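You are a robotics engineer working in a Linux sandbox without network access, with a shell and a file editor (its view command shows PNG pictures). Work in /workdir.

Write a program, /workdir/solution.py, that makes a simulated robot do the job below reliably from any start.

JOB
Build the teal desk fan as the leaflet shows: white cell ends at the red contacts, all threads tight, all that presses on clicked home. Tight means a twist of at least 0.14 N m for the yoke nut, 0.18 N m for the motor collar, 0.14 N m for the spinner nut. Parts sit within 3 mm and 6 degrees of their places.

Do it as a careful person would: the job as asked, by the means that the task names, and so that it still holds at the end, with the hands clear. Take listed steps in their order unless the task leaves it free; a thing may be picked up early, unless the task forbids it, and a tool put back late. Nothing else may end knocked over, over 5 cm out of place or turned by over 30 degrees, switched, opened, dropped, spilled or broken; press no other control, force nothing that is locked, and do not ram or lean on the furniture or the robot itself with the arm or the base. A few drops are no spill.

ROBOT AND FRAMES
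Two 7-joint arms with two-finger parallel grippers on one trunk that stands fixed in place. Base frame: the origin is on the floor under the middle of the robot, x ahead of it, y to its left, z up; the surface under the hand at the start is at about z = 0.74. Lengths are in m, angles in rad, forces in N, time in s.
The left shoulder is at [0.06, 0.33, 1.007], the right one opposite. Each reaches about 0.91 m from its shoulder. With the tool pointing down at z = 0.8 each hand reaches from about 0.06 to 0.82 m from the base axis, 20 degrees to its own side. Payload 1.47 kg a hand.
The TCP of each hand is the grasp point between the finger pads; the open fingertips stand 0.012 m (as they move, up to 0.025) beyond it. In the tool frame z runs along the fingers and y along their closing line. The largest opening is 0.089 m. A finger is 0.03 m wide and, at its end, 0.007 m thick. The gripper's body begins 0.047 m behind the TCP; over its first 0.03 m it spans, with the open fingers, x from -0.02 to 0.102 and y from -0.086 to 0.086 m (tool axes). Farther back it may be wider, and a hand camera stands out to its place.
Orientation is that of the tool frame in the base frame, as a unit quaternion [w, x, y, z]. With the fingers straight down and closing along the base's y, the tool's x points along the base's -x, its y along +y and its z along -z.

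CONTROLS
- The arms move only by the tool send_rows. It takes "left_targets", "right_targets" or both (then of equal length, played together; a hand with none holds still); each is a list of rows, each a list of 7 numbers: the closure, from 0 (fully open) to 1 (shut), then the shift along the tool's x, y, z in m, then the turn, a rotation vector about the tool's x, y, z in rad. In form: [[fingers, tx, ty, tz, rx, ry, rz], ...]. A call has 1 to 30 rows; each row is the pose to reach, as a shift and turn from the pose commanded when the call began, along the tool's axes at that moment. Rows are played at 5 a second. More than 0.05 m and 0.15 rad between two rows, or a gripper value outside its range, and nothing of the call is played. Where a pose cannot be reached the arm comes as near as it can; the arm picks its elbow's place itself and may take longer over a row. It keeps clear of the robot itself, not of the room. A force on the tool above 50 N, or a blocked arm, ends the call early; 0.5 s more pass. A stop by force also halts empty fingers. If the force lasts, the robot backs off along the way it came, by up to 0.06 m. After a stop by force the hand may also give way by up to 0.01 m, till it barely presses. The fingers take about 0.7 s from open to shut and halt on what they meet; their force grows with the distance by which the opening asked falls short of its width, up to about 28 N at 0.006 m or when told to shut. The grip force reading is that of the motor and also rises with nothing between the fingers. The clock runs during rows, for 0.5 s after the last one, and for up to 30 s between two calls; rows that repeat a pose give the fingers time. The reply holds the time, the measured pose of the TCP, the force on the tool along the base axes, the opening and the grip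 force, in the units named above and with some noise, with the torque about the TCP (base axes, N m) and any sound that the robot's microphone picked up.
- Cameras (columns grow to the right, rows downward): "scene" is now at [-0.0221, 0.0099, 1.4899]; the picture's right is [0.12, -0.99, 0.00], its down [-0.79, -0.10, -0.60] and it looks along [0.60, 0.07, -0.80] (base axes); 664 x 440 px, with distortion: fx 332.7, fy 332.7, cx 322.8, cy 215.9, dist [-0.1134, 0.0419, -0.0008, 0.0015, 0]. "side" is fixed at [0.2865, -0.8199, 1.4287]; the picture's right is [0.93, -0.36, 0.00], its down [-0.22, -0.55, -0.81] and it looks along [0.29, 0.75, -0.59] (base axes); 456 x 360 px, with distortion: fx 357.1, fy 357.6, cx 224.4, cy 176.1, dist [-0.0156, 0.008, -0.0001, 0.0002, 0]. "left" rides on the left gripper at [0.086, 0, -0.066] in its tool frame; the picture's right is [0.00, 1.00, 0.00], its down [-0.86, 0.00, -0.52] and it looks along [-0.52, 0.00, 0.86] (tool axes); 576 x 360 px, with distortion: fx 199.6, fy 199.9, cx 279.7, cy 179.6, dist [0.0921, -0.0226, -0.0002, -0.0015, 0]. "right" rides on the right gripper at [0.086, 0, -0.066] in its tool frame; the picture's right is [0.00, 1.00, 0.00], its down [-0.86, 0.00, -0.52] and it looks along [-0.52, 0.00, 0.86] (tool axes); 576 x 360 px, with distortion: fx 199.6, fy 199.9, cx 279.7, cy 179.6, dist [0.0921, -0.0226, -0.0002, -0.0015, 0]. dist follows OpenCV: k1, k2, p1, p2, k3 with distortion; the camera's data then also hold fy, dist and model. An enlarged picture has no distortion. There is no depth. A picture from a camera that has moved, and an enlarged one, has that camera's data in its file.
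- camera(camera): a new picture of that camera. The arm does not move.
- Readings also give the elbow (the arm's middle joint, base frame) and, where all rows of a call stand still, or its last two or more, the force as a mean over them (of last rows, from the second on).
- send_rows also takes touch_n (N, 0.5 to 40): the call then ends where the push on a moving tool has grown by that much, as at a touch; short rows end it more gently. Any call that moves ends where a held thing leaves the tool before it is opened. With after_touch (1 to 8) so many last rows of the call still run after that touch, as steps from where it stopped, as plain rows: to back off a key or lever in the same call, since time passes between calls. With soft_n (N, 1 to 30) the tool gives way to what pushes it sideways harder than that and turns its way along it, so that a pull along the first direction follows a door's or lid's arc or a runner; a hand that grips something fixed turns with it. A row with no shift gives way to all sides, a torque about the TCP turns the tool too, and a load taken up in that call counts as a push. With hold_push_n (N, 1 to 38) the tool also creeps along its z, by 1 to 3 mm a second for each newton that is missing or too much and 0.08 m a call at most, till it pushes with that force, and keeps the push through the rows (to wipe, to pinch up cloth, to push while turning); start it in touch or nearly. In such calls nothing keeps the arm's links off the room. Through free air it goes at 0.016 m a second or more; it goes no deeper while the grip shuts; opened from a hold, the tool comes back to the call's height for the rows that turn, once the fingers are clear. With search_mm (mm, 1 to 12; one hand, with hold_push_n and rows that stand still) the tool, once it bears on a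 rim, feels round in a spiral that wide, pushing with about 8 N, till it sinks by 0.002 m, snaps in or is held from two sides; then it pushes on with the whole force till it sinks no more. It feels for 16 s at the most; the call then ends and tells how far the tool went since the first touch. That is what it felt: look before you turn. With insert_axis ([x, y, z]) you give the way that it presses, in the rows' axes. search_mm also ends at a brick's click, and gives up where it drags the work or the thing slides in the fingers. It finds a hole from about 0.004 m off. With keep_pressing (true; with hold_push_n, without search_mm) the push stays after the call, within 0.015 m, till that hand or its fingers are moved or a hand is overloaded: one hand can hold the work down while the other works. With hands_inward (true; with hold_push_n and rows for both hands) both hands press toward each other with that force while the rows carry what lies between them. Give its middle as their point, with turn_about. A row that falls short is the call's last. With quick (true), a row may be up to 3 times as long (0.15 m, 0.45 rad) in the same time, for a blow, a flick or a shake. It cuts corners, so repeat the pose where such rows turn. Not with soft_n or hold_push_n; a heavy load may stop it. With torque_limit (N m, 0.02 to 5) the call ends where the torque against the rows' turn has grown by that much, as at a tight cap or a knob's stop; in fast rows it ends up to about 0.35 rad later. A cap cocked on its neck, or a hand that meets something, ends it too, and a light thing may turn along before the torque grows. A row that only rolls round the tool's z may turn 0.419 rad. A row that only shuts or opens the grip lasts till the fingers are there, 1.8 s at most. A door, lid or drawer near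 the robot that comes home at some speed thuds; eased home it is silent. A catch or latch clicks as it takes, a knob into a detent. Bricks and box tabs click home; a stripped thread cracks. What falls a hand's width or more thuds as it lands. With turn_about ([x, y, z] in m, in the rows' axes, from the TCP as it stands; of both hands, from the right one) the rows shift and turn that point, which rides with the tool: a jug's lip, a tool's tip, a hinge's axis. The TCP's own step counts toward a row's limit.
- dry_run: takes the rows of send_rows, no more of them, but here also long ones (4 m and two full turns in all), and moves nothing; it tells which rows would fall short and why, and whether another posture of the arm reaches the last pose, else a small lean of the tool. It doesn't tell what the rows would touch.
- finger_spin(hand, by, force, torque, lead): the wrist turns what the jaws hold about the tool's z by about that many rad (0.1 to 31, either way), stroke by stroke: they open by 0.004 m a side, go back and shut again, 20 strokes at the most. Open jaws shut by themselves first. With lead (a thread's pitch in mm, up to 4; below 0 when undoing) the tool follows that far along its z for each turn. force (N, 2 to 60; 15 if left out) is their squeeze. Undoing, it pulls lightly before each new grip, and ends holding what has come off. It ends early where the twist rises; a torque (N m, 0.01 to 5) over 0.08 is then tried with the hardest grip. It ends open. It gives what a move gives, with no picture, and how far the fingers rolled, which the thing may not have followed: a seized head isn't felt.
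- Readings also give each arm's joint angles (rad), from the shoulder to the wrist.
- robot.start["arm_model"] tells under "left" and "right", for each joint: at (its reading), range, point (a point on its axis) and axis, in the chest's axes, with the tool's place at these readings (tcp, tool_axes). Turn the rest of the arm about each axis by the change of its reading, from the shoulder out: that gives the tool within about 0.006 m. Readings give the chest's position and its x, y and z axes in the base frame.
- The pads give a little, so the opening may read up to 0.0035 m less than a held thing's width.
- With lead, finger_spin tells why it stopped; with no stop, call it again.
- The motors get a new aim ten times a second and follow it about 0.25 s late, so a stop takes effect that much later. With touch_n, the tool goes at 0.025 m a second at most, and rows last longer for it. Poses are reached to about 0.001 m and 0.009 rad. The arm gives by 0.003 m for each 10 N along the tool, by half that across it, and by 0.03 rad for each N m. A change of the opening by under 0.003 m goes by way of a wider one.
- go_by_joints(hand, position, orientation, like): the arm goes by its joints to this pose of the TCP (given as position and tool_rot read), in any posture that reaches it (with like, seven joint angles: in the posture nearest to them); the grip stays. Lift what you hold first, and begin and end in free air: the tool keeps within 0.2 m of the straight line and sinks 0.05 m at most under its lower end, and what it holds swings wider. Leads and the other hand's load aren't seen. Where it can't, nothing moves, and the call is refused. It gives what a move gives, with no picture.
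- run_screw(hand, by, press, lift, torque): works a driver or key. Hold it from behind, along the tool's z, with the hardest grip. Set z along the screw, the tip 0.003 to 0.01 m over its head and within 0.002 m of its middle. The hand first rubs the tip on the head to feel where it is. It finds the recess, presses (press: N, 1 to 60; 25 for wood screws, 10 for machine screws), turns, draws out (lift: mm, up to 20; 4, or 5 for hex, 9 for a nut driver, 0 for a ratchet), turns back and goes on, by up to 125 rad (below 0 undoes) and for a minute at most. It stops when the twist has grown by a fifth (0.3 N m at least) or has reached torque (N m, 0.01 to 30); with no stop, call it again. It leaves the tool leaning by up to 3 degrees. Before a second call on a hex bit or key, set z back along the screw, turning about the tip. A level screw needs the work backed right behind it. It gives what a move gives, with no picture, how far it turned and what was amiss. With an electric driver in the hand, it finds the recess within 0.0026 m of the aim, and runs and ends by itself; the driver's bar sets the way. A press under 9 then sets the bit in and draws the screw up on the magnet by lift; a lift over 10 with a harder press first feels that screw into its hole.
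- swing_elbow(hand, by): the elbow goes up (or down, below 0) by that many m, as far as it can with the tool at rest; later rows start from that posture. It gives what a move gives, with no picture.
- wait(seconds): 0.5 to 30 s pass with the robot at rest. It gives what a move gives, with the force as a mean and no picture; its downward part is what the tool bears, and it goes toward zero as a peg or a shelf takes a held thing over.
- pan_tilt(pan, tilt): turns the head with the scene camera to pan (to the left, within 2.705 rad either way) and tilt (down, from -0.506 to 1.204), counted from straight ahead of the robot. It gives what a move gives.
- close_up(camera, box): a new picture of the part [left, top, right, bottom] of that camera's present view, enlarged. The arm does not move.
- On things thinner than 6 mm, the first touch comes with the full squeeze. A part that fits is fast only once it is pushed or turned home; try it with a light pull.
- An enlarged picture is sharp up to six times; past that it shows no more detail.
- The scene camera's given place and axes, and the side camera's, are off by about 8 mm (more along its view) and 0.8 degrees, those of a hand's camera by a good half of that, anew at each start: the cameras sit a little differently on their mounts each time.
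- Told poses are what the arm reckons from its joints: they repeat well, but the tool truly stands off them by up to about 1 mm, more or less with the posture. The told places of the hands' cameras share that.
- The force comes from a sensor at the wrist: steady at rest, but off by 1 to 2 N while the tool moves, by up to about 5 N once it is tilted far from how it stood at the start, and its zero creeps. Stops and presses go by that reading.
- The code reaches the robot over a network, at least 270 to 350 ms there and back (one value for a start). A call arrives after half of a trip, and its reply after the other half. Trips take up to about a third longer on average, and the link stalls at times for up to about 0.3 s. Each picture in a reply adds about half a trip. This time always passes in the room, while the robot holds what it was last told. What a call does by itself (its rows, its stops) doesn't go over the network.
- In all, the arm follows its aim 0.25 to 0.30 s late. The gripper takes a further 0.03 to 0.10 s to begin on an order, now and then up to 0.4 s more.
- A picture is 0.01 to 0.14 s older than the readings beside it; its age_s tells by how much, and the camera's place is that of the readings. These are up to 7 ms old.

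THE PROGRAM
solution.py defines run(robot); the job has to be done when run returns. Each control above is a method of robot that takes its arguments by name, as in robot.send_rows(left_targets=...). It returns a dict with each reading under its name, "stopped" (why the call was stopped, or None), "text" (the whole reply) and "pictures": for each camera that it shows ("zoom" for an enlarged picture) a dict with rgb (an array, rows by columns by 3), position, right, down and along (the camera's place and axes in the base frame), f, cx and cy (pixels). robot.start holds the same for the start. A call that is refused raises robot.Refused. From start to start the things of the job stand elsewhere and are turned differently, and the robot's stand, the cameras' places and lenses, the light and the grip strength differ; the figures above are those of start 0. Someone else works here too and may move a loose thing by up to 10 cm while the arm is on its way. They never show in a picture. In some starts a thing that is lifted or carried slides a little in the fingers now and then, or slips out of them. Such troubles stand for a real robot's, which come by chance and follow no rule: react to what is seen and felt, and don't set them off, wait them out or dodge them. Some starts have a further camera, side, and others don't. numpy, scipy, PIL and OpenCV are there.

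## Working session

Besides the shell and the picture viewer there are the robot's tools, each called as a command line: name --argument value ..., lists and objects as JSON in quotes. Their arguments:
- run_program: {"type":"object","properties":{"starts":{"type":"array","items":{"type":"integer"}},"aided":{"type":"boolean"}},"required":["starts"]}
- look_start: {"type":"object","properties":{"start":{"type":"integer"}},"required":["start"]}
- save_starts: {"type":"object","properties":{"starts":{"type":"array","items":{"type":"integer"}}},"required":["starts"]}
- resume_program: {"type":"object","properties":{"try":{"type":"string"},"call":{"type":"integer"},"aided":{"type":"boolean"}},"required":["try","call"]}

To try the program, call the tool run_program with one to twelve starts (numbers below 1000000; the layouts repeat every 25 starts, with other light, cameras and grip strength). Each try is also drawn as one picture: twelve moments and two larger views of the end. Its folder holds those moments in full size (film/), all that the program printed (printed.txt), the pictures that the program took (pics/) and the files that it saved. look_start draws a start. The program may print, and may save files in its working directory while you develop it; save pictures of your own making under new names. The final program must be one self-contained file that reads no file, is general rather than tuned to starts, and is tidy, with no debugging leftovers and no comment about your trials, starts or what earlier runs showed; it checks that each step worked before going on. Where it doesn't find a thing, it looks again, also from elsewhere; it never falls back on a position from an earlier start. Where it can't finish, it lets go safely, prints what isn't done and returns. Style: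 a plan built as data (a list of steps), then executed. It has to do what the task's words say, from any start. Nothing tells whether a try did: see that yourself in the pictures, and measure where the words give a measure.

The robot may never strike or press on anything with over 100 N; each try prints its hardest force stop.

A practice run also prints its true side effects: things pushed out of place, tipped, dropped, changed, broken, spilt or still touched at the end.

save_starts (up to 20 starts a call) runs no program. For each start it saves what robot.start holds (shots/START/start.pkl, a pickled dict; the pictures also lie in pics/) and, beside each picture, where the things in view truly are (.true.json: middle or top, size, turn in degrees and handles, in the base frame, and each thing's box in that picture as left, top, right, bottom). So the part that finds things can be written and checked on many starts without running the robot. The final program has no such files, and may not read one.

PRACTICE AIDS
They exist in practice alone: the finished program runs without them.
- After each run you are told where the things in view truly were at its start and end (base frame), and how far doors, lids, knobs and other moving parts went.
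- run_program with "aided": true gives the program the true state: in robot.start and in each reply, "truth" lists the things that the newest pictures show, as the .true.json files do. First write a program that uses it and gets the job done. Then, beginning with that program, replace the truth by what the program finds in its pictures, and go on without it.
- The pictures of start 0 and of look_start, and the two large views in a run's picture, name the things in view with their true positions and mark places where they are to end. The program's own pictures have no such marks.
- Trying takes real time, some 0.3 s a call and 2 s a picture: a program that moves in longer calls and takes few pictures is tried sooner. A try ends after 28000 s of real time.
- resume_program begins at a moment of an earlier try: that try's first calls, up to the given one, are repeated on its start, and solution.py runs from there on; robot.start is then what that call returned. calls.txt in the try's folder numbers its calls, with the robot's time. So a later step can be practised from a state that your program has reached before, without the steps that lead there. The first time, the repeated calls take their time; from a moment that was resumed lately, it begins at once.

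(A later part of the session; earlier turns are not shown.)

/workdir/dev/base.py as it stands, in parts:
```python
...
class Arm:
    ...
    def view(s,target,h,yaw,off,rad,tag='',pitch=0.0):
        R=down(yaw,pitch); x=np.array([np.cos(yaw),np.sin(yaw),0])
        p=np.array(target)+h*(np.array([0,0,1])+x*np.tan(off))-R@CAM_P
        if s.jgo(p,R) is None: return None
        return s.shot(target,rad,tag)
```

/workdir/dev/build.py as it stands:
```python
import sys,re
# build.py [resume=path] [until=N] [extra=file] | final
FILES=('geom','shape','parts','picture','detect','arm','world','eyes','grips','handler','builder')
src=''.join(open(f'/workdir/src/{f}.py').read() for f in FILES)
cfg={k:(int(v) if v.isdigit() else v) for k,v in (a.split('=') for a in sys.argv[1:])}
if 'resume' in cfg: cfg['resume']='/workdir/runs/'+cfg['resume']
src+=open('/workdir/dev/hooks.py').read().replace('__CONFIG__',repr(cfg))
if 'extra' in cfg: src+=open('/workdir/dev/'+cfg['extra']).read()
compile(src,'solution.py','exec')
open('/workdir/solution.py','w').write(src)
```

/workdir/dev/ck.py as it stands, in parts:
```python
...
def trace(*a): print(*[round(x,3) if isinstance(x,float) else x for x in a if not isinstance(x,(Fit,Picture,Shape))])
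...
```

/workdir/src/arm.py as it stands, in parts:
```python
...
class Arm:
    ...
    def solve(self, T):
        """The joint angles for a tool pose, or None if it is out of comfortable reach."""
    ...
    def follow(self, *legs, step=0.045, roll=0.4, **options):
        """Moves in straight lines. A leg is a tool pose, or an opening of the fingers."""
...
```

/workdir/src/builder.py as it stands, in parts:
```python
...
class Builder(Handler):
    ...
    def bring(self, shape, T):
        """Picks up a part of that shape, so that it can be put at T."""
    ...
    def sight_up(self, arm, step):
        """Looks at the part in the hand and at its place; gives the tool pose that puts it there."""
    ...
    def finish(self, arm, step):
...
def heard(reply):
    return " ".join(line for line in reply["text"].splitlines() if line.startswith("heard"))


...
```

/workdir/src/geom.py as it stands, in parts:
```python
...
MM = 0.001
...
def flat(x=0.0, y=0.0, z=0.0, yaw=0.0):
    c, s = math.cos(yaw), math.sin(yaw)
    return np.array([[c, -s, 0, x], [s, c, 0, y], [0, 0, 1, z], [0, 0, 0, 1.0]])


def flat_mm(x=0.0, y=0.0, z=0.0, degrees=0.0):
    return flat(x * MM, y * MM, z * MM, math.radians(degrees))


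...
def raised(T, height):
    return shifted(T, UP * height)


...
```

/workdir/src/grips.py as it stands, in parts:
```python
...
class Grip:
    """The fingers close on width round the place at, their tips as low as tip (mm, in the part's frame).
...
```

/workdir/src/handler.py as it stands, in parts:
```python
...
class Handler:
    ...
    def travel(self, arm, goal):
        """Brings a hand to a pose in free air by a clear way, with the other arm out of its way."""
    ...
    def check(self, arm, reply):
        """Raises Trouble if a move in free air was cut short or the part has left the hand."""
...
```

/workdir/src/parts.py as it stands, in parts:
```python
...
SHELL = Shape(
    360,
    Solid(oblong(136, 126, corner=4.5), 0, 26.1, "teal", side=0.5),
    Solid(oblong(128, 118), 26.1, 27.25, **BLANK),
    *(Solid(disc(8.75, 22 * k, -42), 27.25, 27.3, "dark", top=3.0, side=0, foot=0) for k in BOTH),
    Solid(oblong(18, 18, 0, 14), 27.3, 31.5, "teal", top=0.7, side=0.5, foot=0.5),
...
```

```bash
cd /workdir/runs/010_start0; ls; grep -E "STEP|press|lower|after|stroke|tighten|CHECK" log.txt | cut -c1-170 | head -150
```

```text
calls.txt
ck_0.pkl
ck_1.pkl
ck_10.pkl
ck_11.pkl
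ck_12.pkl
ck_13.pkl
ck_14.pkl
ck_15.pkl
ck_16.pkl
ck_17.pkl
ck_18.pkl
ck_19.pkl
ck_2.pkl
ck_20.pkl
ck_3.pkl
ck_4.pkl
ck_5.pkl
ck_6.pkl
ck_7.pkl
ck_8.pkl
ck_9.pkl
film
film.png
fits
log.txt
pics
printed.txt
replies.txt
solution.py
[10 9s] CHECKPOINT 0 call 10 real 64 
[10 9s] === STEP 0 base 
[58 118s] CHECKPOINT 1 call 58 real 187 
[58 118s] === STEP 1 weight 
[71 138s] lower [-0.29 -0.07 -0.81] [ 0.3 -0.4  0.2]  
[72 139s] press 6 [-0.09  0.13 -0.91] [-1.3 -2.1  5.8] 63.90  None 
[75 143s] after weight2 0.86 [  -51.95    14.41     3.09    -4.49    -1.9  -3136.57] #27
[75 143s] CHECKPOINT 2 call 75 real 213 
[75 143s] === STEP 2 weight 
[87 160s] lower [ 0.2  -0.03 -0.7 ] [ 0.4 -0.1  0. ]  
[88 162s] press 6 [ 0.4   0.07 -0.8 ] [-0.9 -1.2  4.1] 63.90  None 
[91 165s] after weight1 0.80 [  52.14   15.07    3.2    -1.07   -2.25 3140.51] #33
[91 165s] CHECKPOINT 3 call 91 real 236 
[91 165s] === STEP 3 cell 
[104 182s] lower [-0.    0.55  6.03] [ 0.9 -0.5 -1.4]  
[105 184s] press 6 [0.1  0.75 5.33] [-2.8 -3.7  7.2] 18.30  None 
[106 185s] press 12 [0.3  0.75 0.43] [-2.7 -3.1  6.5] 18.30 heard: snap None 
[109 188s] after cell1 0.74 [-0.34 -3.62  8.03  2.49  2.93 -2.49] #38
[109 188s] CHECKPOINT 4 call 109 real 267 
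[109 188s] === STEP 4 cell 
[139 229s] lower [0.12 0.34 6.33] [ 0.2  0.1 -1.4]  
[140 230s] press 6 [0.32 0.54 5.63] [-3.3 -3.   7.4] 18.00  None 
[141 232s] press 12 [0.62 0.84 0.93] [-2.7 -2.6  5.6] 18.00 heard: snap None 
[144 235s] after cell2 0.79 [-0.38 31.    8.53  5.19 -0.72 -4.13] #48
[144 235s] CHECKPOINT 5 call 144 real 320 
[144 235s] === STEP 5 dial board 
[157 254s] lower [ 0.3  -0.59  1.41] [ 1.2  1.2 -1.5] heard: snap 
[158 255s] press 6 [ 0.3  -0.49  1.31] [-2.1 -2.2  6.8] 50.10  None 
[159 256s] press 12 [ 0.5  -0.19  1.31] [-4.2 -4.4 12.8] 50.10  None 
[160 258s] press 20 [1.3  0.31 0.51] [-4.6 -4.8 17.7] 50.10  None 
[163 262s] after board 0.65 [   0.51  -41.82    7.51    0.33   -6.87 3140.89] #53
[163 262s] CHECKPOINT 6 call 163 real 352 
[163 262s] === STEP 6 shell 
[177 286s] lower [-0.57 -0.56  3.14] [-0.3 -0.9 -2.2] heard: snap 
[178 287s] press 6 [-0.37 -0.56  3.04] [-4.1  1.3  8.4] 7.50  None 
[179 288s] press 12 [-0.07 -0.66  3.04] [-5.5  2.7 12.2] 7.50  None 
[180 290s] press 20 [ 0.43 -0.86  2.84] [-8.3  5.3 19.7] 7.50  None 
[181 291s] press 28 [ 1.03 -1.26  2.24] [-10.    7.9  27.8] 7.50  None 
[182 293s] press 36 [ 1.83 -1.76  2.24] [-11.6   9.1  36.4] 7.50  None 
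[185 297s] after shell 0.70 [ 1.01  2.26  6.19  3.64 -8.1  -3.24] #58
[185 297s] CHECKPOINT 7 call 185 real 397 
[185 297s] === STEP 7 knob 
[199 317s] lower [-0.26  0.01  0.84] [0.1 0.4 0.4] heard: snap, pop 
[200 319s] press 6 [0.54 1.01 0.54] [-1.3 -0.5  7.1] 19.50  None 
[201 320s] press 12 [0.84 1.31 0.44] [-2.8 -3.4 13.5] 19.50  None 
[202 322s] press 20 [1.24 2.01 0.24] [-4.5 -4.8 20.7] 19.50  None 
[203 323s] press 28 [ 2.14  2.01 -2.56] [-4.3 -6.1 24.8] 19.50  None 
[206 327s] after knob2 0.39 [ -23.58  -39.85   25.44    6.65    2.7  1310.45] #63
[206 327s] CHECKPOINT 8 call 206 real 449 
[206 327s] === STEP 8 knob 
[232 364s] lower [0.41 0.38 0.78] [-0.3 -0.2 -0.4] heard: snap 
[233 366s] press 6 [0.51 0.48 0.28] [-1.5  0.2  4. ] 20.10  None 
[234 367s] press 12 [ 0.51  0.48 -0.22] [-2.6 -2.3 11.6] 20.10  None 
[235 369s] press 20 [ 1.11  1.28 -0.12] [-5.4 -4.9 19.8] 20.10  None 
[236 370s] press 28 [ 1.91  1.48 -2.72] [-6.9 -6.7 27.7] 20.10  None 
[239 374s] after knob1 0.36 [  20.62  -39.4    25.28    7.41    3.22 1044.78] #71
[239 374s] CHECKPOINT 9 call 239 real 519 
[239 374s] === STEP 9 yoke 
[265 418s] lower [0.72 0.55 1.15] [0.1 0.2 0.4]  
[266 420s] press 6 [0.42 0.45 0.95] [-0.5 -0.5  4.8] 8.10  None 
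[267 421s] press 12 [0.92 0.85 0.75] [-1.9 -1.  10.9] 8.10  None 
[270 426s] after yoke 0.80 [   -0.11    14.97    27.89    -3.18    -5.7  -3136.16] #80
[270 426s] CHECKPOINT 10 call 270 real 591 
[270 426s] === STEP 10 yoke nut 
[283 446s] lower [0.28 0.12 8.9 ] [-0.5  0.4  0.6]  
[284 450s] stroke 1.70 [0.48 0.22 8.5 ] [-1.6 -1.6  6. ] [-0.12  0.29  0.03]  None 
[286 457s] stroke 1.70 [1.18 0.22 5.2 ] [-3.4 -1.   5.9] [-0.1   0.09  0.02]  None 
[288 464s] stroke 1.70 [0.88 0.92 2.1 ] [-1.9  0.   4.3] [-0.12  0.1   0.02]  None 
[290 471s] stroke 1.70 [ 0.88  1.12 -1.5 ] [ 0.5 -0.6  6.2] [-0.19  0.12  0.02]  None 
[292 476s] stroke 0.21 [ 0.08  0.72 -2.5 ] [1.4 0.7 1.1] [-0.01  0.    0.04]  stopped in row 4 (right hand): the torque grew by the amount asked; the commanded pose is no
[293 477s] tighten [ 0.18  0.82 -2.6 ] [-3.8 -3.6 12.3] [-0.11  0.11  0.07]  None 
[294 479s] tighten [ 0.38  1.02 -2.6 ] [-3.1 -2.9 10.4] [-0.1   0.07  0.07]  None 
[295 480s] tighten [ 0.48  1.22 -2.6 ] [-3.  -2.8 10.6] [-0.12  0.06  0.09]  None 
[296 481s] tighten [ 0.78  1.42 -2.6 ] [-2.8 -2.9 10.5] [-0.11  0.11  0.1 ]  None 
[297 482s] tighten [ 0.88  1.52 -2.6 ] [-2.5 -1.   9.6] [-0.11  0.1   0.1 ]  None 
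[298 484s] tighten [ 0.98  1.52 -2.6 ] [-2.2 -0.9  9.5] [-0.11  0.12  0.11]  None 
[301 492s] after nut 0.35 [  -1.44   17.15   30.3     1.59    4.39 1469.25] #86
[301 492s] CHECKPOINT 11 call 301 real 716 
[301 492s] === STEP 11 drum 
[316 521s] lower [ 0.17 -0.02  1.02] [-0.3  0.   0.9]  
[317 522s] press 6 [ 0.27 -0.12  1.02] [-0.3  1.1  5.5] 38.10  None 
[318 524s] press 12 [ 0.67 -0.52  0.72] [-1.8  2.5 10.4] 38.10  None 
[319 525s] press 20 [ 2.07 -0.92  0.62] [-3.2  3.8 19.5] 38.10  None 
[322 530s] after drum 0.71 [   -0.48    -1.54    65.73    -7.77   -12.86 -3135.02] #91
[322 530s] CHECKPOINT 12 call 322 real 777 
[322 530s] === STEP 12 clip 
[336 552s] lower [0.38 0.08 1.35] [-0.2  0.3 -0.2] heard: snap 
[337 554s] press 6 [1.18 0.18 1.05] [-1.5 -1.9  6.7] 30.90  None 
[338 555s] press 12 [ 1.58 -0.12  0.75] [-2.6 -2.6 13.3] 30.90  None 
[339 557s] press 20 [ 2.18 -0.22  0.75] [-3.5 -4.3 20.1] 30.90 heard: pop None 
[342 560s] after clip2 0.70 [-76.88  -1.97 104.78  -1.32  -8.57   8.1 ] #96
[342 560s] CHECKPOINT 13 call 342 real 826 
[342 560s] === STEP 13 clip 
[356 584s] lower [0.29 0.99 7.09] [-0.1  1.1 -0.5] heard: snap 
[357 586s] press 6 [0.09 0.69 3.19] [-0.8  2.7  5.6] 30.90  None 
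[358 587s] press 12 [0.59 0.99 2.89] [-0.7  2.2 10.6] 30.90  None 
[359 588s] press 20 [1.49 2.39 2.59] [-2.   1.5 18.5] 30.90 heard: snap, pop None 
[362 592s] after clip1 0.67 [   76.04    -1.73   106.49    21.3    -13.2  -3138.78] #101
[362 592s] CHECKPOINT 14 call 362 real 878 
[362 592s] === STEP 14 motor 
[377 618s] lower [0.74 0.12 1.23] [-0.5  0.3  0. ] heard: snap 
[378 619s] press 6 [1.24 0.32 1.13] [-1.7 -1.2  6.3] 21.90  None 
[379 621s] press 12 [1.64 0.72 0.83] [-2.2 -1.3 10.7] 21.90  None 
[382 625s] after motor 0.78 [ 0.05  0.51  3.82 -1.11  5.21  2.93] #106
[382 625s] CHECKPOINT 15 call 382 real 928 
[382 625s] === STEP 15 collar 
[396 652s] lower [0.36 0.58 6.59] [-0.5  0.3 -0.5]  
[397 658s] stroke 2.80 [0.56 1.48 5.69] [-1.1 -0.6  5.7] [0.02 0.12 0.02]  None 
[399 667s] stroke 2.80 [0.36 1.58 0.49] [-1.7  0.2  7.3] [-0.17  0.1   0.03]  None 
[401 677s] stroke 2.79 [ 0.46  2.08 -5.11] [-1.6  0.6  6.6] [0.07 0.04 0.03]  None 
[403 687s] stroke 2.80 [  0.56   2.18 -10.81] [-1.   0.5  7.1] [0.08 0.06 0.03]  None 
[405 693s] stroke 0.17 [ -0.04   0.88 -12.61] [0.4 0.5 0.9] [-0.04  0.03  0.04]  stopped in row 3 (right hand): the torque grew by the amount asked; the commanded pose is
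[406 694s] tighten [  1.26   1.68 -12.51] [-2.7 -2.8 11.4] [-0.15  0.08  0.04]  None 
[407 695s] tighten [  1.36   1.78 -12.51] [-1.2 -1.6  9.7] [-0.16  0.1   0.08]  None 
[408 696s] tighten [  1.46   1.88 -12.61] [-1.8 -1.5  9.7] [-0.17  0.03  0.13]  None 
[409 698s] tighten [  1.16   1.78 -12.51] [-2.1 -1.8  9.6] [-0.11  0.04  0.17]  None 
[410 699s] tighten [  1.16   1.88 -12.61] [-1.3 -1.6  9.2] [-0.16  0.07  0.24]  None 
[413 702s] after collar 0.42 [  -0.92    0.24   -2.81   10.88    4.62 1620.48] #111
[413 702s] CHECKPOINT 16 call 413 real 1110 
[413 702s] === STEP 16 impeller 
[427 726s] lower [ 0.38 -0.37  1.2 ] [-0.3 -0.3  1. ]  
[428 728s] press 6 [ 0.38 -0.57  1.  ] [-0.5  0.5  6.3] 26.10  None 
[429 729s] press 12 [ 0.98 -0.87  0.6 ] [-2.3  1.1 11.3] 26.10  None 
[430 730s] press 20 [ 2.38 -1.37  0.5 ] [-2.4  3.3 18.5] 26.10  None 
[433 734s] after impeller 0.74 [   0.76    2.09   27.49   -5.96  -16.61 2516.11] #116
[433 734s] CHECKPOINT 17 call 433 real 1169 
[433 734s] === STEP 17 spinner nut 
[447 756s] lower [ 0.11 -0.16  6.11] [-0.5 -0.6  0.7]  
[448 761s] stroke 2.80 [ 0.61 -0.66  5.61] [-0.4 -0.5  4.8] [-0.09  0.02  0.  ]  None 
[450 770s] stroke 2.79 [ 0.61 -0.86  1.71] [-0.2 -0.3  6.1] [ 0.08 -0.02  0.  ]  None 
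[452 780s] stroke 2.79 [ 0.51 -0.76 -2.49] [-0.2  0.6  7. ] [0.12 0.06 0.04]  None 
[454 788s] stroke 2.80 [ 0.61 -1.86 -6.09] [-1.1 -0.2  6.2] [0.05 0.03 0.  ]  None 
[456 797s] stroke 2.80 [  0.01  -1.86 -10.39] [-0.8 -1.   6.7] [0.07 0.01 0.01]  None 
[458 806s] stroke 2.79 [  0.71  -1.36 -10.29] [-0.7 -1.1  6.4] [0.01 0.02 0.  ]  None 
[460 815s] stroke 2.80 [  0.41  -0.76 -10.39] [-0.8 -0.1  6.5] [ 0.09  0.04 -0.01]  None 
[462 824s] stroke 2.79 [  0.61  -0.86 -10.49] [-0.1 -0.8  5.6] [0.03 0.05 0.  ]  None 
[464 833s] stroke 2.79 [  0.41  -0.66 -10.49] [0.8 0.2 5.2] [-0.01  0.09 -0.01]  None 
[466 842s] stroke 2.79 [  0.51  -0.46 -10.39] [ 0.5 -0.2  5.2] [0.1  0.01 0.  ]  None 
[468 851s] stroke 2.79 [  0.81  -0.66 -10.49] [-0.3  0.   7.3] [0.07 0.03 0.02]  None 
[470 860s] stroke 2.79 [  0.71  -0.46 -10.49] [-0.1 -0.1  6.7] [0.04 0.07 0.01]  None 
[472 868s] stroke 2.79 [  0.71  -0.26 -10.49] [-0.7 -0.1  5.9] [0.05 0.08 0.  ]  None 
[474 878s] stroke 2.79 [  1.01  -0.56 -10.49] [-1.5  1.2  7.9] [0.13 0.09 0.01]  None 
[476 886s] stroke 2.79 [  0.91  -0.36 -10.49] [1.  0.  5.3] [0.09 0.06 0.  ]  None 
[478 895s] stroke 2.80 [  0.61  -0.66 -10.49] [-0.1 -0.1  7.1] [0.11 0.09 0.01]  None 
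[480 901s] tighten [  0.61  -1.36 -10.59] [-1.2  0.4  9.3] [0.17 0.1  0.02]  None 
[481 902s] tighten [  1.11  -1.76 -10.69] [-1.7  0.   9.9] [ 0.12  0.1  -0.01]  None 
[482 903s] tighten [  0.91  -1.36 -10.59] [-0.8 -0.5  9.3] [0.08 0.12 0.03]  None 
[483 905s] tighten [  1.01  -1.66 -10.59] [-0.6  0.6  9.9] [0.13 0.14 0.04]  None 
[484 906s] tighten [  0.91  -1.56 -10.59] [-0.8 -0.1 10.8] [0.13 0.08 0.04]  None 
[485 907s] tighten [  0.91  -1.76 -10.69] [-1.   0.7 11.1] [0.19 0.1  0.05]  None 
```

```bash
cd /workdir; ls start0 start0/pics v | head -50; cat dev/leaf.py | head -30
```

```text
start0:
pics

start0/pics:
000_left.json
000_left.png
000_right.json
000_right.png
000_scene.json
000_scene.png
000_side.json
000_side.png

v:
a.png
b.png
det0.png
det1.png
det10.png
det11.png
det12.png
det2.png
det4.png
det5.png
det6.png
det7.png
det8.png
det9.png
from meas import *
from scipy.optimize import least_squares
# corners clicked from the wide pictures: BL, BR, TR, TL
for s,c in ((1,[(239,160),(418,157),(425,40),(232,42)]),(5,[(254,609-441),(417,603-441),(424,497-441),(245,502-441)]),(6,[(869-664,602-441),(1036-664,603-441),(1041-664,496-441),(861-664,494-441)])):
    V=pickle.load(open(f'../runs/007_start{s}/V.pkl','rb')); p=Picture(V['wide'])
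    def pts(x):
        T=flat(x[0],x[1],0.74,x[2]); w,l,a=x[3:]
        return apply(T,[[0,w/2,0],[0,-w/2,0],[l*np.cos(a),-w/2,l*np.sin(a)],[l*np.cos(a),w/2,l*np.sin(a)]])
    r=least_squares(lambda x:(p.project(pts(x))-c).ravel(),[0.83,0,0,0.5,0.3,1.0]); print(r.x,np.degrees(r.x[5]),r.cost)
```

```bash
cd /workdir/dev; cat > x1.py <<'EOF'


def probe(arm, goal, heights, tag, stop_at=None, fmax=22, fmin=-4):
    for h in heights:
        reply = arm.follow(raised(goal, h * MM))
        print(f'{tag} aim {h:.1f} z {(arm.pose - goal)[2, 3] * 1000:.2f} F {arm.force} {heard(reply)} {reply["stopped"] or ""}')
        if (stop_at and stop_at in heard(reply)) or arm.force[2] > fmax or arm.force[2] < fmin:
            break
    return h


def put_in(self, step):
    arm = self.bring(step.shape, self.world.parts[step.host].pose @ step.place)
    goal = self.sight_up(arm, step)
    self.check(arm, arm.follow(raised(goal, step.entry + 0.6 * step.view[1]), raised(goal, step.entry + 3 * MM)))
    h = probe(arm, goal, np.arange(6, -5, -0.5), 'down', 'snap')
    probe(arm, goal, np.arange(h + 1, 6, 1), 'pull', fmin=-2.5)
    arm.follow(raised(goal, 1.3 * MM))
    part = arm.held
    self.finish(arm, step)
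    base = self.world.parts['base']
    # one shaft alone
    tool = base.pose @ flat_mm(0, -42, 8) @ Grip(5.7, 28, (90,), (-22, 0)).tool(90)
    if arm.solve(tool) is None:
        tool = tool @ flat(yaw=math.pi)
    arm.follow(0.016)
    self.travel(arm, raised(tool, 0.03))
    arm.follow(tool)
    arm.follow(0.0)
    print('gap', arm.gap)
    h = probe(arm, tool, np.arange(-0.5, -10, -0.7), 'shaft down', 'pop')
    h = probe(arm, tool, np.arange(h + 1.5, 5, 1), 'shaft pull', fmin=-3)
    h = probe(arm, tool, np.arange(h - 1, -10, -1), 'shaft down', 'snap')
    h = probe(arm, tool, np.arange(h + 1.5, 5, 1), 'shaft pull', fmin=-3)


Builder.put_in = put_in
EOF
python build.py resume=010_start0/ck_5.pkl until=6 extra=x1.py; cat /workdir/runs/010_start0/calls.txt | sed -n 140,146p
```

```text
140 230.5 s send_rows
141 232.0 s send_rows
142 233.9 s send_rows
143 235.3 s send_rows
144 235.6 s close_up
145 237.8 s go_by_joints
146 238.1 s close_up
```

resume_program --try "010_start0" --call 144 --aided true

```text
start 0: the program ran to its end; ended at 334 s after 87 calls; force stops 0; side effects: df board is still touched; picture: runs/011_start0/film.png
truly, at the start (base frame, m): desk fan base middle [0.594, -0.018, 0.75], turned -94.0 degrees; steel weight middle [0.637, -0.136, 0.75], turned -124.0 degrees; steel weight middle [0.579, -0.302, 0.75], turned 80.0 degrees; fan yoke middle [0.866, -0.342, 0.795], turned -89.0 degrees; fan drum middle [0.697, 0.224, 0.766], turned 176.0 degrees; fan motor middle [0.71, -0.287, 0.767], turned -166.0 degrees; desk fan impeller middle [0.517, 0.428, 0.749], turned 20.0 degrees; fan cell middle [0.632, -0.239, 0.755], turned -171.0 degrees; fan cell middle [0.406, -0.198, 0.749], turned -156.0 degrees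; dial board middle [0.432, -0.3, 0.758], turned -84.0 degrees; base shell middle [0.483, 0.202, 0.765], turned 8.0 degrees; control knob middle [0.517, -0.174, 0.747], turned 124.0 degrees; control knob middle [0.762, -0.014, 0.747], turned -97.0 degrees; yoke nut middle [0.706, -0.148, 0.748], turned 92.0 degrees; pivot clip middle [0.749, -0.223, 0.747], turned 104.0 degrees; pivot clip middle [0.745, -0.356, 0.747], turned 61.0 degrees
truly, at the end (base frame, m): desk fan base middle [0.41, 0.0, 0.752], turned -90.0 degrees; steel weight middle [0.425, -0.051, 0.755], turned -90.0 degrees; steel weight middle [0.424, 0.052, 0.755], turned 91.0 degrees; fan yoke middle [0.866, -0.342, 0.795], turned -89.0 degrees; fan drum middle [0.697, 0.224, 0.766], turned 176.0 degrees; fan motor middle [0.71, -0.287, 0.767], turned -166.0 degrees; desk fan impeller middle [0.517, 0.428, 0.749], turned 20.0 degrees; fan cell middle [0.44, 0.0, 0.758], turned -90.0 degrees; fan cell middle [0.406, 0.0, 0.759], turned -90.0 degrees; dial board middle [0.368, 0.0, 0.769], turned -90.0 degrees; base shell middle [0.483, 0.202, 0.765], turned 8.0 degrees; control knob middle [0.517, -0.174, 0.747], turned 124.0 degrees; control knob middle [0.762, -0.014, 0.747], turned -97.0 degrees; yoke nut middle [0.706, -0.148, 0.748], turned 92.0 degrees; pivot clip middle [0.749, -0.223, 0.747], turned 104.0 degrees; pivot clip middle [0.745, -0.356, 0.747], turned 61.0 degrees
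 F [ 0.1 -0.1  0. ]  
shaft down aim -1.2 z -0.52 F [-0.3 -0.6  2.5]  
shaft down aim -1.9 z -0.52 F [-0.9 -1.3  4.8]  
shaft down aim -2.6 z -0.52 F [-1.  -1.3  4.6]  
shaft down aim -3.3 z -0.62 F [-1.6 -2.1  6.6]  
shaft down aim -4.0 z -0.62 F [-2.5 -2.9  8.9]  
shaft down aim -4.7 z -0.62 F [-2.3 -2.5  8.6]  
shaft down aim -5.4 z -0.72 F [-3.1 -3.7 10.8]  
shaft down aim -6.1 z -0.72 F [-4.1 -4.4 12.9]  
shaft down aim -6.8 z -0.72 F [-2.8 -3.5 13.8]  
shaft down aim -7.5 z -0.72 F [-2.5 -3.  13.5]  
shaft down aim -8.2 z -0.72 F [-3.3 -4.1 15.5]  
shaft down aim -8.9 z -0.82 F [-4.1 -5.  17.5]  
shaft down aim -9.6 z -0.82 F [-3.7 -4.6 17.2]  
shaft pull aim -8.1 z -0.52 F [-3.1 -2.4 14.8]  
shaft pull aim -7.1 z -0.52 F [-2.6 -1.6 12.5]  
shaft pull aim -6.1 z -0.52 F [-0.2 -0.4  9.9]  
shaft pull aim -5.1 z -0.52 F [0.5 0.4 7.8]  
shaft pull aim -4.1 z -0.52 F [1.2 1.1 5.9]  
shaft pull aim -3.1 z -0.52 F [0.2 1.4 4.3]  
shaft pull aim -2.1 z -0.42 F [2.3 2.2 1.9]  
shaft pull aim -1.1 z -0.42 F [1.9 1.7 1.3]  
shaft pull aim -0.1 z -0.62 F [ 1.9  1.9 -0.2]  
shaft pull aim 0.9 z 0.48 F [-0.1 -0.2 -1. ]  
shaft pull aim 1.9 z 1.68 F [ 0.8 -0.2 -3. ]  
shaft pull aim 2.9 z 2.68 F [ 0.9 -0.4 -2.9]  
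shaft pull aim 3.9 z 3.58 F [ 0.9 -0.1 -3.3]  
shaft down aim 2.9 z 3.08 F [ 0.2 -0.8 -2. ]  
shaft down aim 1.9 z 2.48 F [-0.4  1.4 -1.2]  
shaft down aim 0.9 z 1.08 F [-1.5  0.7 -0.9]  
shaft down aim -0.1 z 0.78 F [-1.9  0.8 -0.8]  
shaft down aim -1.1 z -0.62 F [-1.4  0.9 -0.8]  
shaft down aim -2.1 z -0.62 F [-1.1  2.3  1.5]  
shaft down aim -3.1 z -0.72 F [-1.7  0.4  4.3]  
shaft down aim -4.1 z -0.72 F [-2.   1.2  5.9]  
shaft down aim -5.1 z -0.72 F [-3.2 -1.2  8.5]  
shaft down aim -6.1 z -0.72 F [-3.6 -0.2 10. ]  
shaft down aim -7.1 z -0.72 F [-4.2 -1.1 12. ]  
shaft down aim -8.1 z -0.72 F [-5.1 -2.  14.2]  
shaft down aim -9.1 z -0.82 F [-4.2 -2.5 15.5]  
shaft pull aim -7.6 z -0.72 F [-3.4 -1.8 13.6]  
shaft pull aim -6.6 z -0.72 F [-2.8 -1.2 11.5]  
shaft pull aim -5.6 z -0.72 F [-2.1 -0.5  9.4]  
shaft pull aim -4.6 z -0.72 F [-1.4  0.3  7.4]  
shaft pull aim -3.6 z -0.72 F [-0.8  1.1  5.3]  
shaft pull aim -2.6 z -0.72 F [0.  1.9 3.2]  
shaft pull aim -1.6 z -0.62 F [0.8 2.6 1.1]  
shaft pull aim -0.6 z -0.62 F [1.3 1.7 0.2]  
shaft pull aim 0.4 z -0.52 F [ 1.9  0.  -1.8]  
shaft pull aim 1.4 z 0.48 F [ 0.   0.  -2.8]  
shaft pull aim 2.4 z 1.48 F [ 0.   0.4 -2.7]  
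shaft pull aim 3.4 z 2.68 F [ 0.5 -0.3 -3.1]  
calls 231 real 339 cpu 1
```

```bash
cd /workdir/runs/011_start0; head -30 printed.txt; cd ..; for r in 009_start0 009_start1 009_start3 009_start4 010_start1 010_start3 010_start4; do echo $r; grep -E "STEP|pop|snap" $r/log.txt | cut -c1-120 | grep -B1 -E "pop|snap" | grep -v '^--'; done
```

```text
down aim 6.0 z 5.77 F [ 0.4 -0.2  0.1]  
down aim 5.5 z 6.07 F [ 0.2 -0.2  0.2]  
down aim 5.0 z 4.77 F [ 0.1 -0.3  0.1]  
down aim 4.5 z 4.97 F [ 0.  -0.3 -0.1]  
down aim 4.0 z 4.07 F [0.7 0.5 0. ]  
down aim 3.5 z 3.97 F [0.6 0.7 0. ]  
down aim 3.0 z 2.77 F [0.6 0.4 0. ]  
down aim 2.5 z 2.77 F [ 0.6  0.4 -0.2]  
down aim 2.0 z 2.37 F [0.6 1.7 1. ]  
down aim 1.5 z 2.17 F [0.1 0.9 2.8]  
down aim 1.0 z 2.17 F [0.2 0.9 2.8]  
down aim 0.5 z 1.47 F [0.1 0.9 3.5] heard: snap 
pull aim 1.5 z 1.47 F [0.7 2.5 0.4]  
pull aim 2.5 z 1.47 F [ 1.   1.  -1.9]  
pull aim 3.5 z 1.97 F [ 0.1  0.3 -3.4]  
gap 0.006
shaft down aim -0.5 z -0.52 F [ 0.1 -0.1  0. ]  
shaft down aim -1.2 z -0.52 F [-0.3 -0.6  2.5]  
shaft down aim -1.9 z -0.52 F [-0.9 -1.3  4.8]  
shaft down aim -2.6 z -0.52 F [-1.  -1.3  4.6]  
shaft down aim -3.3 z -0.62 F [-1.6 -2.1  6.6]  
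shaft down aim -4.0 z -0.62 F [-2.5 -2.9  8.9]  
shaft down aim -4.7 z -0.62 F [-2.3 -2.5  8.6]  
shaft down aim -5.4 z -0.72 F [-3.1 -3.7 10.8]  
shaft down aim -6.1 z -0.72 F [-4.1 -4.4 12.9]  
shaft down aim -6.8 z -0.72 F [-2.8 -3.5 13.8]  
shaft down aim -7.5 z -0.72 F [-2.5 -3.  13.5]  
shaft down aim -8.2 z -0.72 F [-3.3 -4.1 15.5]  
shaft down aim -8.9 z -0.82 F [-4.1 -5.  17.5]  
shaft down aim -9.6 z -0.82 F [-3.7 -4.6 17.2]  
009_start0
[72 140s] === STEP 3 cell 
[86 160s] press 12 [0.3  0.86 0.47] [-2.7 -3.   8.8] 18.30 heard: snap None 
009_start1
009_start3
009_start4
010_start1
[78 148s] === STEP 3 cell 
[92 168s] press 12 [0.46 0.05 0.84] [-3.  -2.2  5.7] 18.40 heard: snap None 
[95 172s] === STEP 4 cell 
[110 198s] press 12 [0.59 0.81 1.23] [-2.4 -2.5  6.4] 18.40 heard: snap None 
[113 202s] === STEP 5 dial board 
[126 222s] lower [ 0.18 -0.11  1.48] [-0.9 -1.  -0.5] heard: snap 
[132 231s] === STEP 6 shell 
[146 260s] lower [0.37 0.71 3.15] [-0.5  1.4 -2. ] heard: snap 
[154 272s] === STEP 7 knob 
[167 294s] lower [-0.38 -0.17  0.87] [0.4 0.1 0.4] heard: snap 
[168 296s] press 6 [0.32 0.53 0.37] [-1.8 -1.5  5.4] 19.70 heard: pop None 
[171 299s] === STEP 8 knob 
[183 319s] lower [ 0.12 -0.    0.3 ] [0.  0.  0.6] heard: snap 
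010_start3
[109 186s] === STEP 3 cell 
[124 208s] press 12 [0.47 0.26 0.32] [-5.2 -5.8 11.4] 18.20 heard: snap None 
[127 212s] === STEP 4 cell 
[142 233s] press 12 [0.21 0.02 0.55] [-4.  -4.1  7.6] 18.20 heard: snap None 
[145 237s] === STEP 5 dial board 
[160 265s] lower [-0.44 -0.4   1.05] [-0.3 -0.3 -4.2] heard: snap 
[166 273s] === STEP 6 shell 
[179 296s] lower [0.51 0.31 3.2 ] [ 0.3  0.9 -1.2] heard: snap 
[187 307s] === STEP 7 knob 
[200 325s] lower [-0.24 -0.57  0.13] [-0.5 -0.6  0.7] heard: snap 
[203 329s] press 20 [ 0.86 -1.07 -0.47] [-4.3  4.1 19.3] 19.80 heard: pop None 
[206 333s] === STEP 8 knob 
[219 356s] lower [-0.12  0.21  0.49] [-0.5  0.2  0.8] heard: snap 
[322 535s] === STEP 12 clip 
[335 555s] lower [0.39 0.06 3.24] [ 0.2  0.1 -0.1] heard: snap 
[338 560s] press 20 [2.89 0.36 2.54] [-2.6 -4.9 19.7] 30.80 heard: pop None 
[341 563s] === STEP 13 clip 
[355 583s] lower [0.71 0.49 1.86] [0.3 0.6 0.2] heard: snap, snap 
[357 586s] press 12 [1.21 1.49 1.36] [-0.5  0.3 11.3] 30.80 heard: pop None 
[360 589s] === STEP 14 motor 
[374 612s] lower [0.15 0.32 0.66] [ 0.5 -0.2  0.6] heard: snap 
010_start4
[81 148s] === STEP 3 cell 
[100 172s] press 20 [ 0.57  0.55 -1.61] [-6.8 -4.  15.8] 18.40 heard: snap None 
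[103 176s] === STEP 4 cell 
[118 199s] press 12 [0.39 0.08 1.11] [-3.  -2.2  6.1] 18.40 heard: snap None 
[121 204s] === STEP 5 dial board 
[135 228s] lower [0.18 0.07 1.02] [ 0.4  0.3 -1.7] heard: snap 
[141 236s] === STEP 6 shell 
[154 261s] lower [-0.   -0.01  2.94] [ 0.3  0.3 -2.2] heard: snap 
[162 272s] === STEP 7 knob 
[211 342s] lower [-0.02 -0.03  0.44] [-0.3 -0.6 -0.7] heard: snap 
[213 345s] press 12 [ 0.98  1.07 -0.06] [-3.4 -2.9 11.5] 19.60 heard: pop None 
```

```bash
cd /workdir/dev; cat > xlib.py <<'EOF'


def probe(arm, goal, heights, tag, stop_at=None, fmax=22, fmin=-4):
    for h in heights:
        reply = arm.follow(raised(goal, h * MM))
        trace(f'{tag} aim {h:.1f} z {(arm.pose - goal)[2, 3] * 1000:.2f} xy {(arm.pose - goal)[:2, 3] * 1000} F {arm.force} T {arm.torque} {heard(reply)} {reply["stopped"] or ""}')
        if (stop_at and stop_at in heard(reply)) or arm.force[2] > fmax or arm.force[2] < fmin:
            break
    return h


def test_pull(self, arm, shape, T, grip, turn, tag, top=8):
    tool = T @ grip.tool(turn)
    if arm.solve(tool) is None:
        tool = tool @ flat(yaw=math.pi)
    arm.follow(grip.width * MM + 0.01)
    self.travel(arm, raised(tool, 0.03))
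    arm.follow(tool)
    arm.follow(0.0)
    trace('gap', arm.gap * 1000)
    probe(arm, tool, np.arange(1, top, 1), tag, fmin=-9)
    probe(arm, tool, [0], tag)
    arm.follow(grip.width * MM + 0.01, raised(tool, 0.03))
EOF
cat xlib.py > x2.py; cat >> x2.py <<'EOF'


def put_in(self, step):
    arm = self.bring(step.shape, self.world.parts[step.host].pose @ step.place)
    goal = self.sight_up(arm, step)
    self.check(arm, arm.follow(raised(goal, step.entry + 0.6 * step.view[1]), raised(goal, step.entry + 3 * MM)))
    h = probe(arm, goal, np.arange(9, -5, -0.7), 'down', 'snap')
    probe(arm, goal, np.arange(h + 1, 7, 1), 'pull', fmin=-8)
    h = probe(arm, goal, np.arange(3, -10, -0.7), 'down', 'pop')
    probe(arm, goal, np.arange(h + 1, 9, 1), 'pull', fmin=-8)
    h = probe(arm, goal, np.arange(6, -10, -1), 'down', 'snap')
    probe(arm, goal, [1], 'rest')
    self.finish(arm, step)
    test_pull(self, arm, SHELL, self.world.parts['shell'].pose, Grip(8, 35, (0,), (0, 14)), 90, 'stud')


Builder.put_in = put_in
EOF
python build.py resume=010_start0/ck_7.pkl until=8 extra=x2.py
```

```text
(no output)
```

resume_program --try "010_start0" --call 185 --aided true

```text
start 0: the program ran to its end; ended at 393 s after 85 calls; force stops 0; side effects: none; picture: runs/012_start0/film.png
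truly, at the start (base frame, m): desk fan base middle [0.594, -0.018, 0.75], turned -94.0 degrees; steel weight middle [0.637, -0.136, 0.75], turned -124.0 degrees; steel weight middle [0.579, -0.302, 0.75], turned 80.0 degrees; fan yoke middle [0.866, -0.342, 0.795], turned -89.0 degrees; fan drum middle [0.697, 0.224, 0.766], turned 176.0 degrees; fan motor middle [0.71, -0.287, 0.767], turned -166.0 degrees; desk fan impeller middle [0.517, 0.428, 0.749], turned 20.0 degrees; fan cell middle [0.632, -0.239, 0.755], turned -171.0 degrees; fan cell middle [0.406, -0.198, 0.749], turned -156.0 degrees; dial board middle [0.432, -0.3, 0.758], turned -84.0 degrees; base shell middle [0.483, 0.202, 0.765], turned 8.0 degrees; control knob middle [0.517, -0.174, 0.747], turned 124.0 degrees; control knob middle [0.762, -0.014, 0.747], turned -97.0 degrees; yoke nut middle [0.706, -0.148, 0.748], turned 92.0 degrees; pivot clip middle [0.749, -0.223, 0.747], turned 104.0 degrees; pivot clip middle [0.745, -0.356, 0.747], turned 61.0 degrees
truly, at the end (base frame, m): desk fan base middle [0.414, 0.0, 0.75], turned -90.0 degrees; steel weight middle [0.429, -0.052, 0.754], turned -91.0 degrees; steel weight middle [0.429, 0.051, 0.754], turned 90.0 degrees; fan yoke middle [0.866, -0.342, 0.795], turned -89.0 degrees; fan drum middle [0.697, 0.224, 0.766], turned 176.0 degrees; fan motor middle [0.71, -0.287, 0.767], turned -166.0 degrees; desk fan impeller middle [0.517, 0.428, 0.749], turned 20.0 degrees; fan cell middle [0.445, -0.001, 0.757], turned -91.0 degrees; fan cell middle [0.411, 0.0, 0.757], turned -90.0 degrees; dial board middle [0.372, -0.001, 0.766], turned -90.0 degrees; base shell middle [0.414, 0.0, 0.772], turned -90.0 degrees; control knob middle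 [0.372, 0.021, 0.782], turned 108.0 degrees; control knob middle [0.762, -0.014, 0.747], turned -97.0 degrees; yoke nut middle [0.706, -0.148, 0.748], turned 92.0 degrees; pivot clip middle [0.749, -0.223, 0.747], turned 104.0 degrees; pivot clip middle [0.745, -0.356, 0.747], turned 61.0 degrees
calls 270 real 206 cpu 2
```

```bash
cd /workdir/runs/012_start0; cut -c1-150 log.txt
```

```text
[185 0s] CHECKPOINT 7 call 185 real 67 
[185 0s] === STEP 7 knob 
[188 302s] spot knob2 0.90 #1
[190 305s] last look knob2 0.90 0.78 1.00 [-0.05 -0.12  0.    0.    0.    0.  ] #2
[192 308s] shut knob2 19.50 20.00 [ 0.1  0.1 -0.3] None 
[196 313s] held knob2 0.68 [-0.3   0.08 -0.12 -0.01  0.67  0.  ] free 0.73 [ 0.1   0.08 -0.55 -0.09 22.   -0.  ] #3
[197 313s] host shell 0.85 [-0.13  0.12  0.    0.    0.    0.18] #4
[199 316s] down aim 9.0 z 9.46 xy [0.29 0.2 ] F [0.3 0.2 0.4] T [-0.03  0.04  0.  ]   
[200 317s] down aim 8.3 z 7.86 xy [-0.11  0.2 ] F [0.  0.4 0. ] T [-0.07  0.01  0.  ]   
[201 318s] down aim 7.6 z 8.06 xy [-0.11  0.2 ] F [-0.1  0.4  0. ] T [-0.06 -0.01  0.01]   
[202 319s] down aim 6.9 z 6.96 xy [-0.11  0.2 ] F [0.1 0.2 0.1] T [-0.04  0.01  0.01]   
[203 320s] down aim 6.2 z 5.86 xy [-0.21  0.4 ] F [0.1 0.  0.2] T [0.   0.02 0.  ]   
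[204 321s] down aim 5.5 z 5.96 xy [-0.21  0.3 ] F [0.  0.2 0.2] T [-0.03  0.01  0.  ]   
[205 322s] down aim 4.8 z 4.96 xy [-0.01  0.1 ] F [0.2 0.  0.2] T [-0.02  0.03  0.  ]   
[206 324s] down aim 4.1 z 3.86 xy [-0.11  0.3 ] F [0.  0.2 0.3] T [-0.05 -0.01 -0.01]   
[207 324s] down aim 3.4 z 3.96 xy [-0.11  0.2 ] F [0.1 0.2 0.3] T [-0.04  0.    0.  ]   
[208 326s] down aim 2.7 z 2.76 xy [-0.01 -0.  ] F [0.  0.  0.2] T [-0.01  0.01  0.  ]   
[209 327s] down aim 2.0 z 1.96 xy [-0.21  0.1 ] F [-0.1  0.2  0.2] T [-0.03  0.    0.  ]   
[210 328s] down aim 1.3 z 1.96 xy [-0.21 -0.  ] F [0.  0.2 0.2] T [-0.04  0.01  0.  ]   
[211 329s] down aim 0.6 z 0.86 xy [-0.21  0.4 ] F [-0.8  0.   0.6] T [ 0.01 -0.01  0.  ] heard: snap  
[212 330s] pull aim 1.6 z 0.86 xy [-0.11  0.3 ] F [-1.8  0.5 -1.5] T [ 0.03  0.06 -0.01]   
[213 331s] pull aim 2.6 z 1.96 xy [ 0.39 -0.2 ] F [ 0.2  0.2 -3.5] T [0.   0.12 0.02]   
[214 332s] pull aim 3.6 z 2.56 xy [ 0.19 -0.2 ] F [ 0.8  0.  -3.7] T [-0.02  0.11  0.01]   
[215 333s] pull aim 4.6 z 3.36 xy [ 0.49 -0.2 ] F [ 0.9  0.  -3.7] T [-0.04  0.12  0.02]   
[216 334s] pull aim 5.6 z 4.26 xy [ 0.39 -0.2 ] F [ 0.6  0.  -3.8] T [-0.05  0.08  0.01]   
[217 335s] pull aim 6.6 z 5.16 xy [0.49 0.3 ] F [ 0.4 -0.5 -4.2] T [-0.03  0.05 -0.01]   
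[218 336s] down aim 3.0 z 3.46 xy [-0.01  0.9 ] F [-1.3  0.3 -1.3] T [ 0.05 -0.01 -0.02]   
[219 337s] down aim 2.3 z 2.36 xy [-0.41  0.1 ] F [-1.4  1.1 -1.1] T [ 0.1  -0.04  0.02]   
[220 338s] down aim 1.6 z 1.86 xy [-0.51 -0.1 ] F [-1.2  0.3 -1.2] T [ 0.08 -0.07  0.02]   
[221 339s] down aim 0.9 z 0.96 xy [-0.21 -0.2 ] F [-2.5  0.4 -0.7] T [ 0.05 -0.03 -0.02]   
[222 340s] down aim 0.2 z 0.76 xy [-0.11 -0.1 ] F [-2.8  0.1  0.1] T [ 0.03 -0.02 -0.01]   
[223 341s] down aim -0.5 z 0.76 xy [-0.01 -0.1 ] F [-1.6 -0.5  2.2] T [ 0.02 -0.03  0.  ]   
[224 342s] down aim -1.2 z 0.76 xy [-0.01 -0.  ] F [-1.7 -1.4  4.7] T [ 0.   -0.02 -0.01]   
[225 343s] down aim -1.9 z 0.76 xy [0.09 0.1 ] F [-1.5 -1.   4.6] T [-0.02 -0.02 -0.01]   
[226 344s] down aim -2.6 z 0.56 xy [0.39 0.6 ] F [-1.1 -1.2  5.6] T [0.01 0.03 0.01] heard: pop  
[227 345s] pull aim -1.6 z 0.56 xy [0.69 0.7 ] F [-1.   0.2  4.1] T [ 0.05  0.02 -0.01]   
[228 346s] pull aim -0.6 z 0.66 xy [0.29 0.1 ] F [0.3 0.6 2.4] T [ 0.06 -0.09  0.  ]   
[229 347s] pull aim 0.4 z 0.76 xy [0.39 0.1 ] F [-0.3  0.3  0.8] T [-0.01 -0.08  0.  ]   
[230 348s] pull aim 1.4 z 1.96 xy [0.39 0.3 ] F [-0.3  0.2  0.4] T [-0.05 -0.06  0.  ]   
[231 349s] pull aim 2.4 z 2.06 xy [0.49 0.2 ] F [-0.3  0.1  0.3] T [-0.02 -0.05  0.  ]   
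[232 350s] pull aim 3.4 z 2.86 xy [ 0.19 -0.1 ] F [-0.1  0.  -0.3] T [ 0.   -0.02  0.  ]   
[233 351s] pull aim 4.4 z 4.06 xy [0.39 0.2 ] F [-0.3 -0.1 -0.3] T [ 0.   -0.04  0.  ]   
[234 352s] pull aim 5.4 z 4.96 xy [ 0.29 -0.  ] F [-0.1 -0.2 -0.5] T [ 0.01 -0.01  0.  ]   
[235 354s] pull aim 6.4 z 5.96 xy [0.29 0.1 ] F [ 0.  -0.3 -0.4] T [0.03 0.   0.  ]   
[236 354s] pull aim 7.4 z 6.96 xy [0.39 0.3 ] F [ 0.   0.  -0.3] T [-0.01  0.    0.  ]   
[237 356s] pull aim 8.4 z 7.96 xy [ 0.29 -0.  ] F [-0.1  0.  -0.5] T [-0.01  0.    0.01]   
[238 357s] down aim 6.0 z 6.26 xy [0.49 0.2 ] F [-0.1 -0.1 -0.4] T [0. 0. 0.]   
[239 358s] down aim 5.0 z 5.06 xy [0.29 0.4 ] F [-0.1  0.1 -0.4] T [-0.02  0.    0.01]   
[240 359s] down aim 4.0 z 4.36 xy [0.39 0.3 ] F [ 0.   0.1 -0.2] T [-0.03  0.    0.  ]   
[241 360s] down aim 3.0 z 3.26 xy [0.29 0.5 ] F [ 0.   0.3 -0.4] T [-0.05  0.    0.01]   
[242 361s] down aim 2.0 z 1.86 xy [0.49 0.3 ] F [-0.2  0.2 -0.3] T [-0.04 -0.03  0.  ]   
[243 362s] down aim 1.0 z 1.56 xy [0.59 0.5 ] F [0.1 0.2 1.2] T [-0.04  0.    0.01]   
[244 363s] down aim 0.0 z 1.26 xy [0.39 0.5 ] F [0.2 0.1 1.9] T [-0.07  0.02  0.  ]   
[245 364s] down aim -1.0 z 0.56 xy [0.79 0.4 ] F [-0.2 -0.3  3. ] T [-0.03  0.01  0.01]   
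[246 365s] down aim -2.0 z 0.46 xy [0.99 0.6 ] F [-0.6 -0.7  4.4] T [-0.02  0.    0.  ]   
[247 366s] down aim -3.0 z 0.46 xy [0.89 0.6 ] F [0.2 0.3 5.4] T [-0.02 -0.03  0.  ]   
[248 367s] down aim -4.0 z 0.36 xy [1.09 0.8 ] F [-1.3 -0.6  7.7] T [-0.02  0.05 -0.01]   
[249 368s] down aim -5.0 z 0.36 xy [1.09 0.9 ] F [-0.8 -1.2  9.2] T [-0.03  0.04  0.  ]   
[250 369s] down aim -6.0 z 0.36 xy [0.99 1.2 ] F [-1.4 -1.7 11.3] T [-0.09  0.04  0.  ]   
[251 370s] down aim -7.0 z 0.26 xy [1.09 1.4 ] F [-2.  -2.5 13.5] T [-0.12  0.06 -0.01]   
[252 371s] down aim -8.0 z 0.26 xy [1.19 1.6 ] F [-2.6 -3.1 15.7] T [-0.16  0.09 -0.01]   
[253 372s] down aim -9.0 z 0.26 xy [1.39 1.7 ] F [-3.2 -2.2 17. ] T [-0.18  0.1  -0.01]   
[254 373s] rest aim 1.0 z 0.66 xy [0.29 0.2 ] F [0.4 1.6 0.2] T [ 0.01 -0.02  0.  ]   
[257 376s] after knob2 0.83 [ -21.88  -41.36   28.65    1.12   -0.39 1311.88] #5
[261 382s] gap 7.50 
[262 384s] stud aim 1.0 z 0.02 xy [-0.26 -0.24] F [ 0.1  0.3 -2.2] T [ 0.   -0.07  0.  ]   
[263 385s] stud aim 2.0 z 1.62 xy [-0.16 -0.44] F [-0.2  0.2 -2.7] T [-0.04 -0.06  0.  ]   
[264 386s] stud aim 3.0 z 1.82 xy [-0.16 -0.54] F [-0.2 -0.1 -2.5] T [ 0.   -0.05  0.  ]   
[265 387s] stud aim 4.0 z 3.52 xy [-0.36 -0.54] F [-0.2  0.1 -5.1] T [-0.03 -0.05  0.01]   
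[266 388s] stud aim 5.0 z 3.72 xy [-0.36 -0.54] F [-0.1  0.1 -4.9] T [-0.03 -0.05  0.  ]   
[267 389s] stud aim 6.0 z 5.52 xy [-0.26  0.36] F [ 0.1  0.2 -5. ] T [-0.05 -0.02  0.  ]   
[268 390s] stud aim 7.0 z 5.72 xy [-0.36  0.26] F [ 0.   0.1 -5.2] T [-0.04 -0.02 -0.01]   
[269 391s] stud aim 0.0 z 0.02 xy [0.24 0.46] F [ 0.4  0.5 -4.8] T [-0.03 -0.02  0.  ]   
[270 393s] CHECKPOINT 8 call 270 real 206 
```

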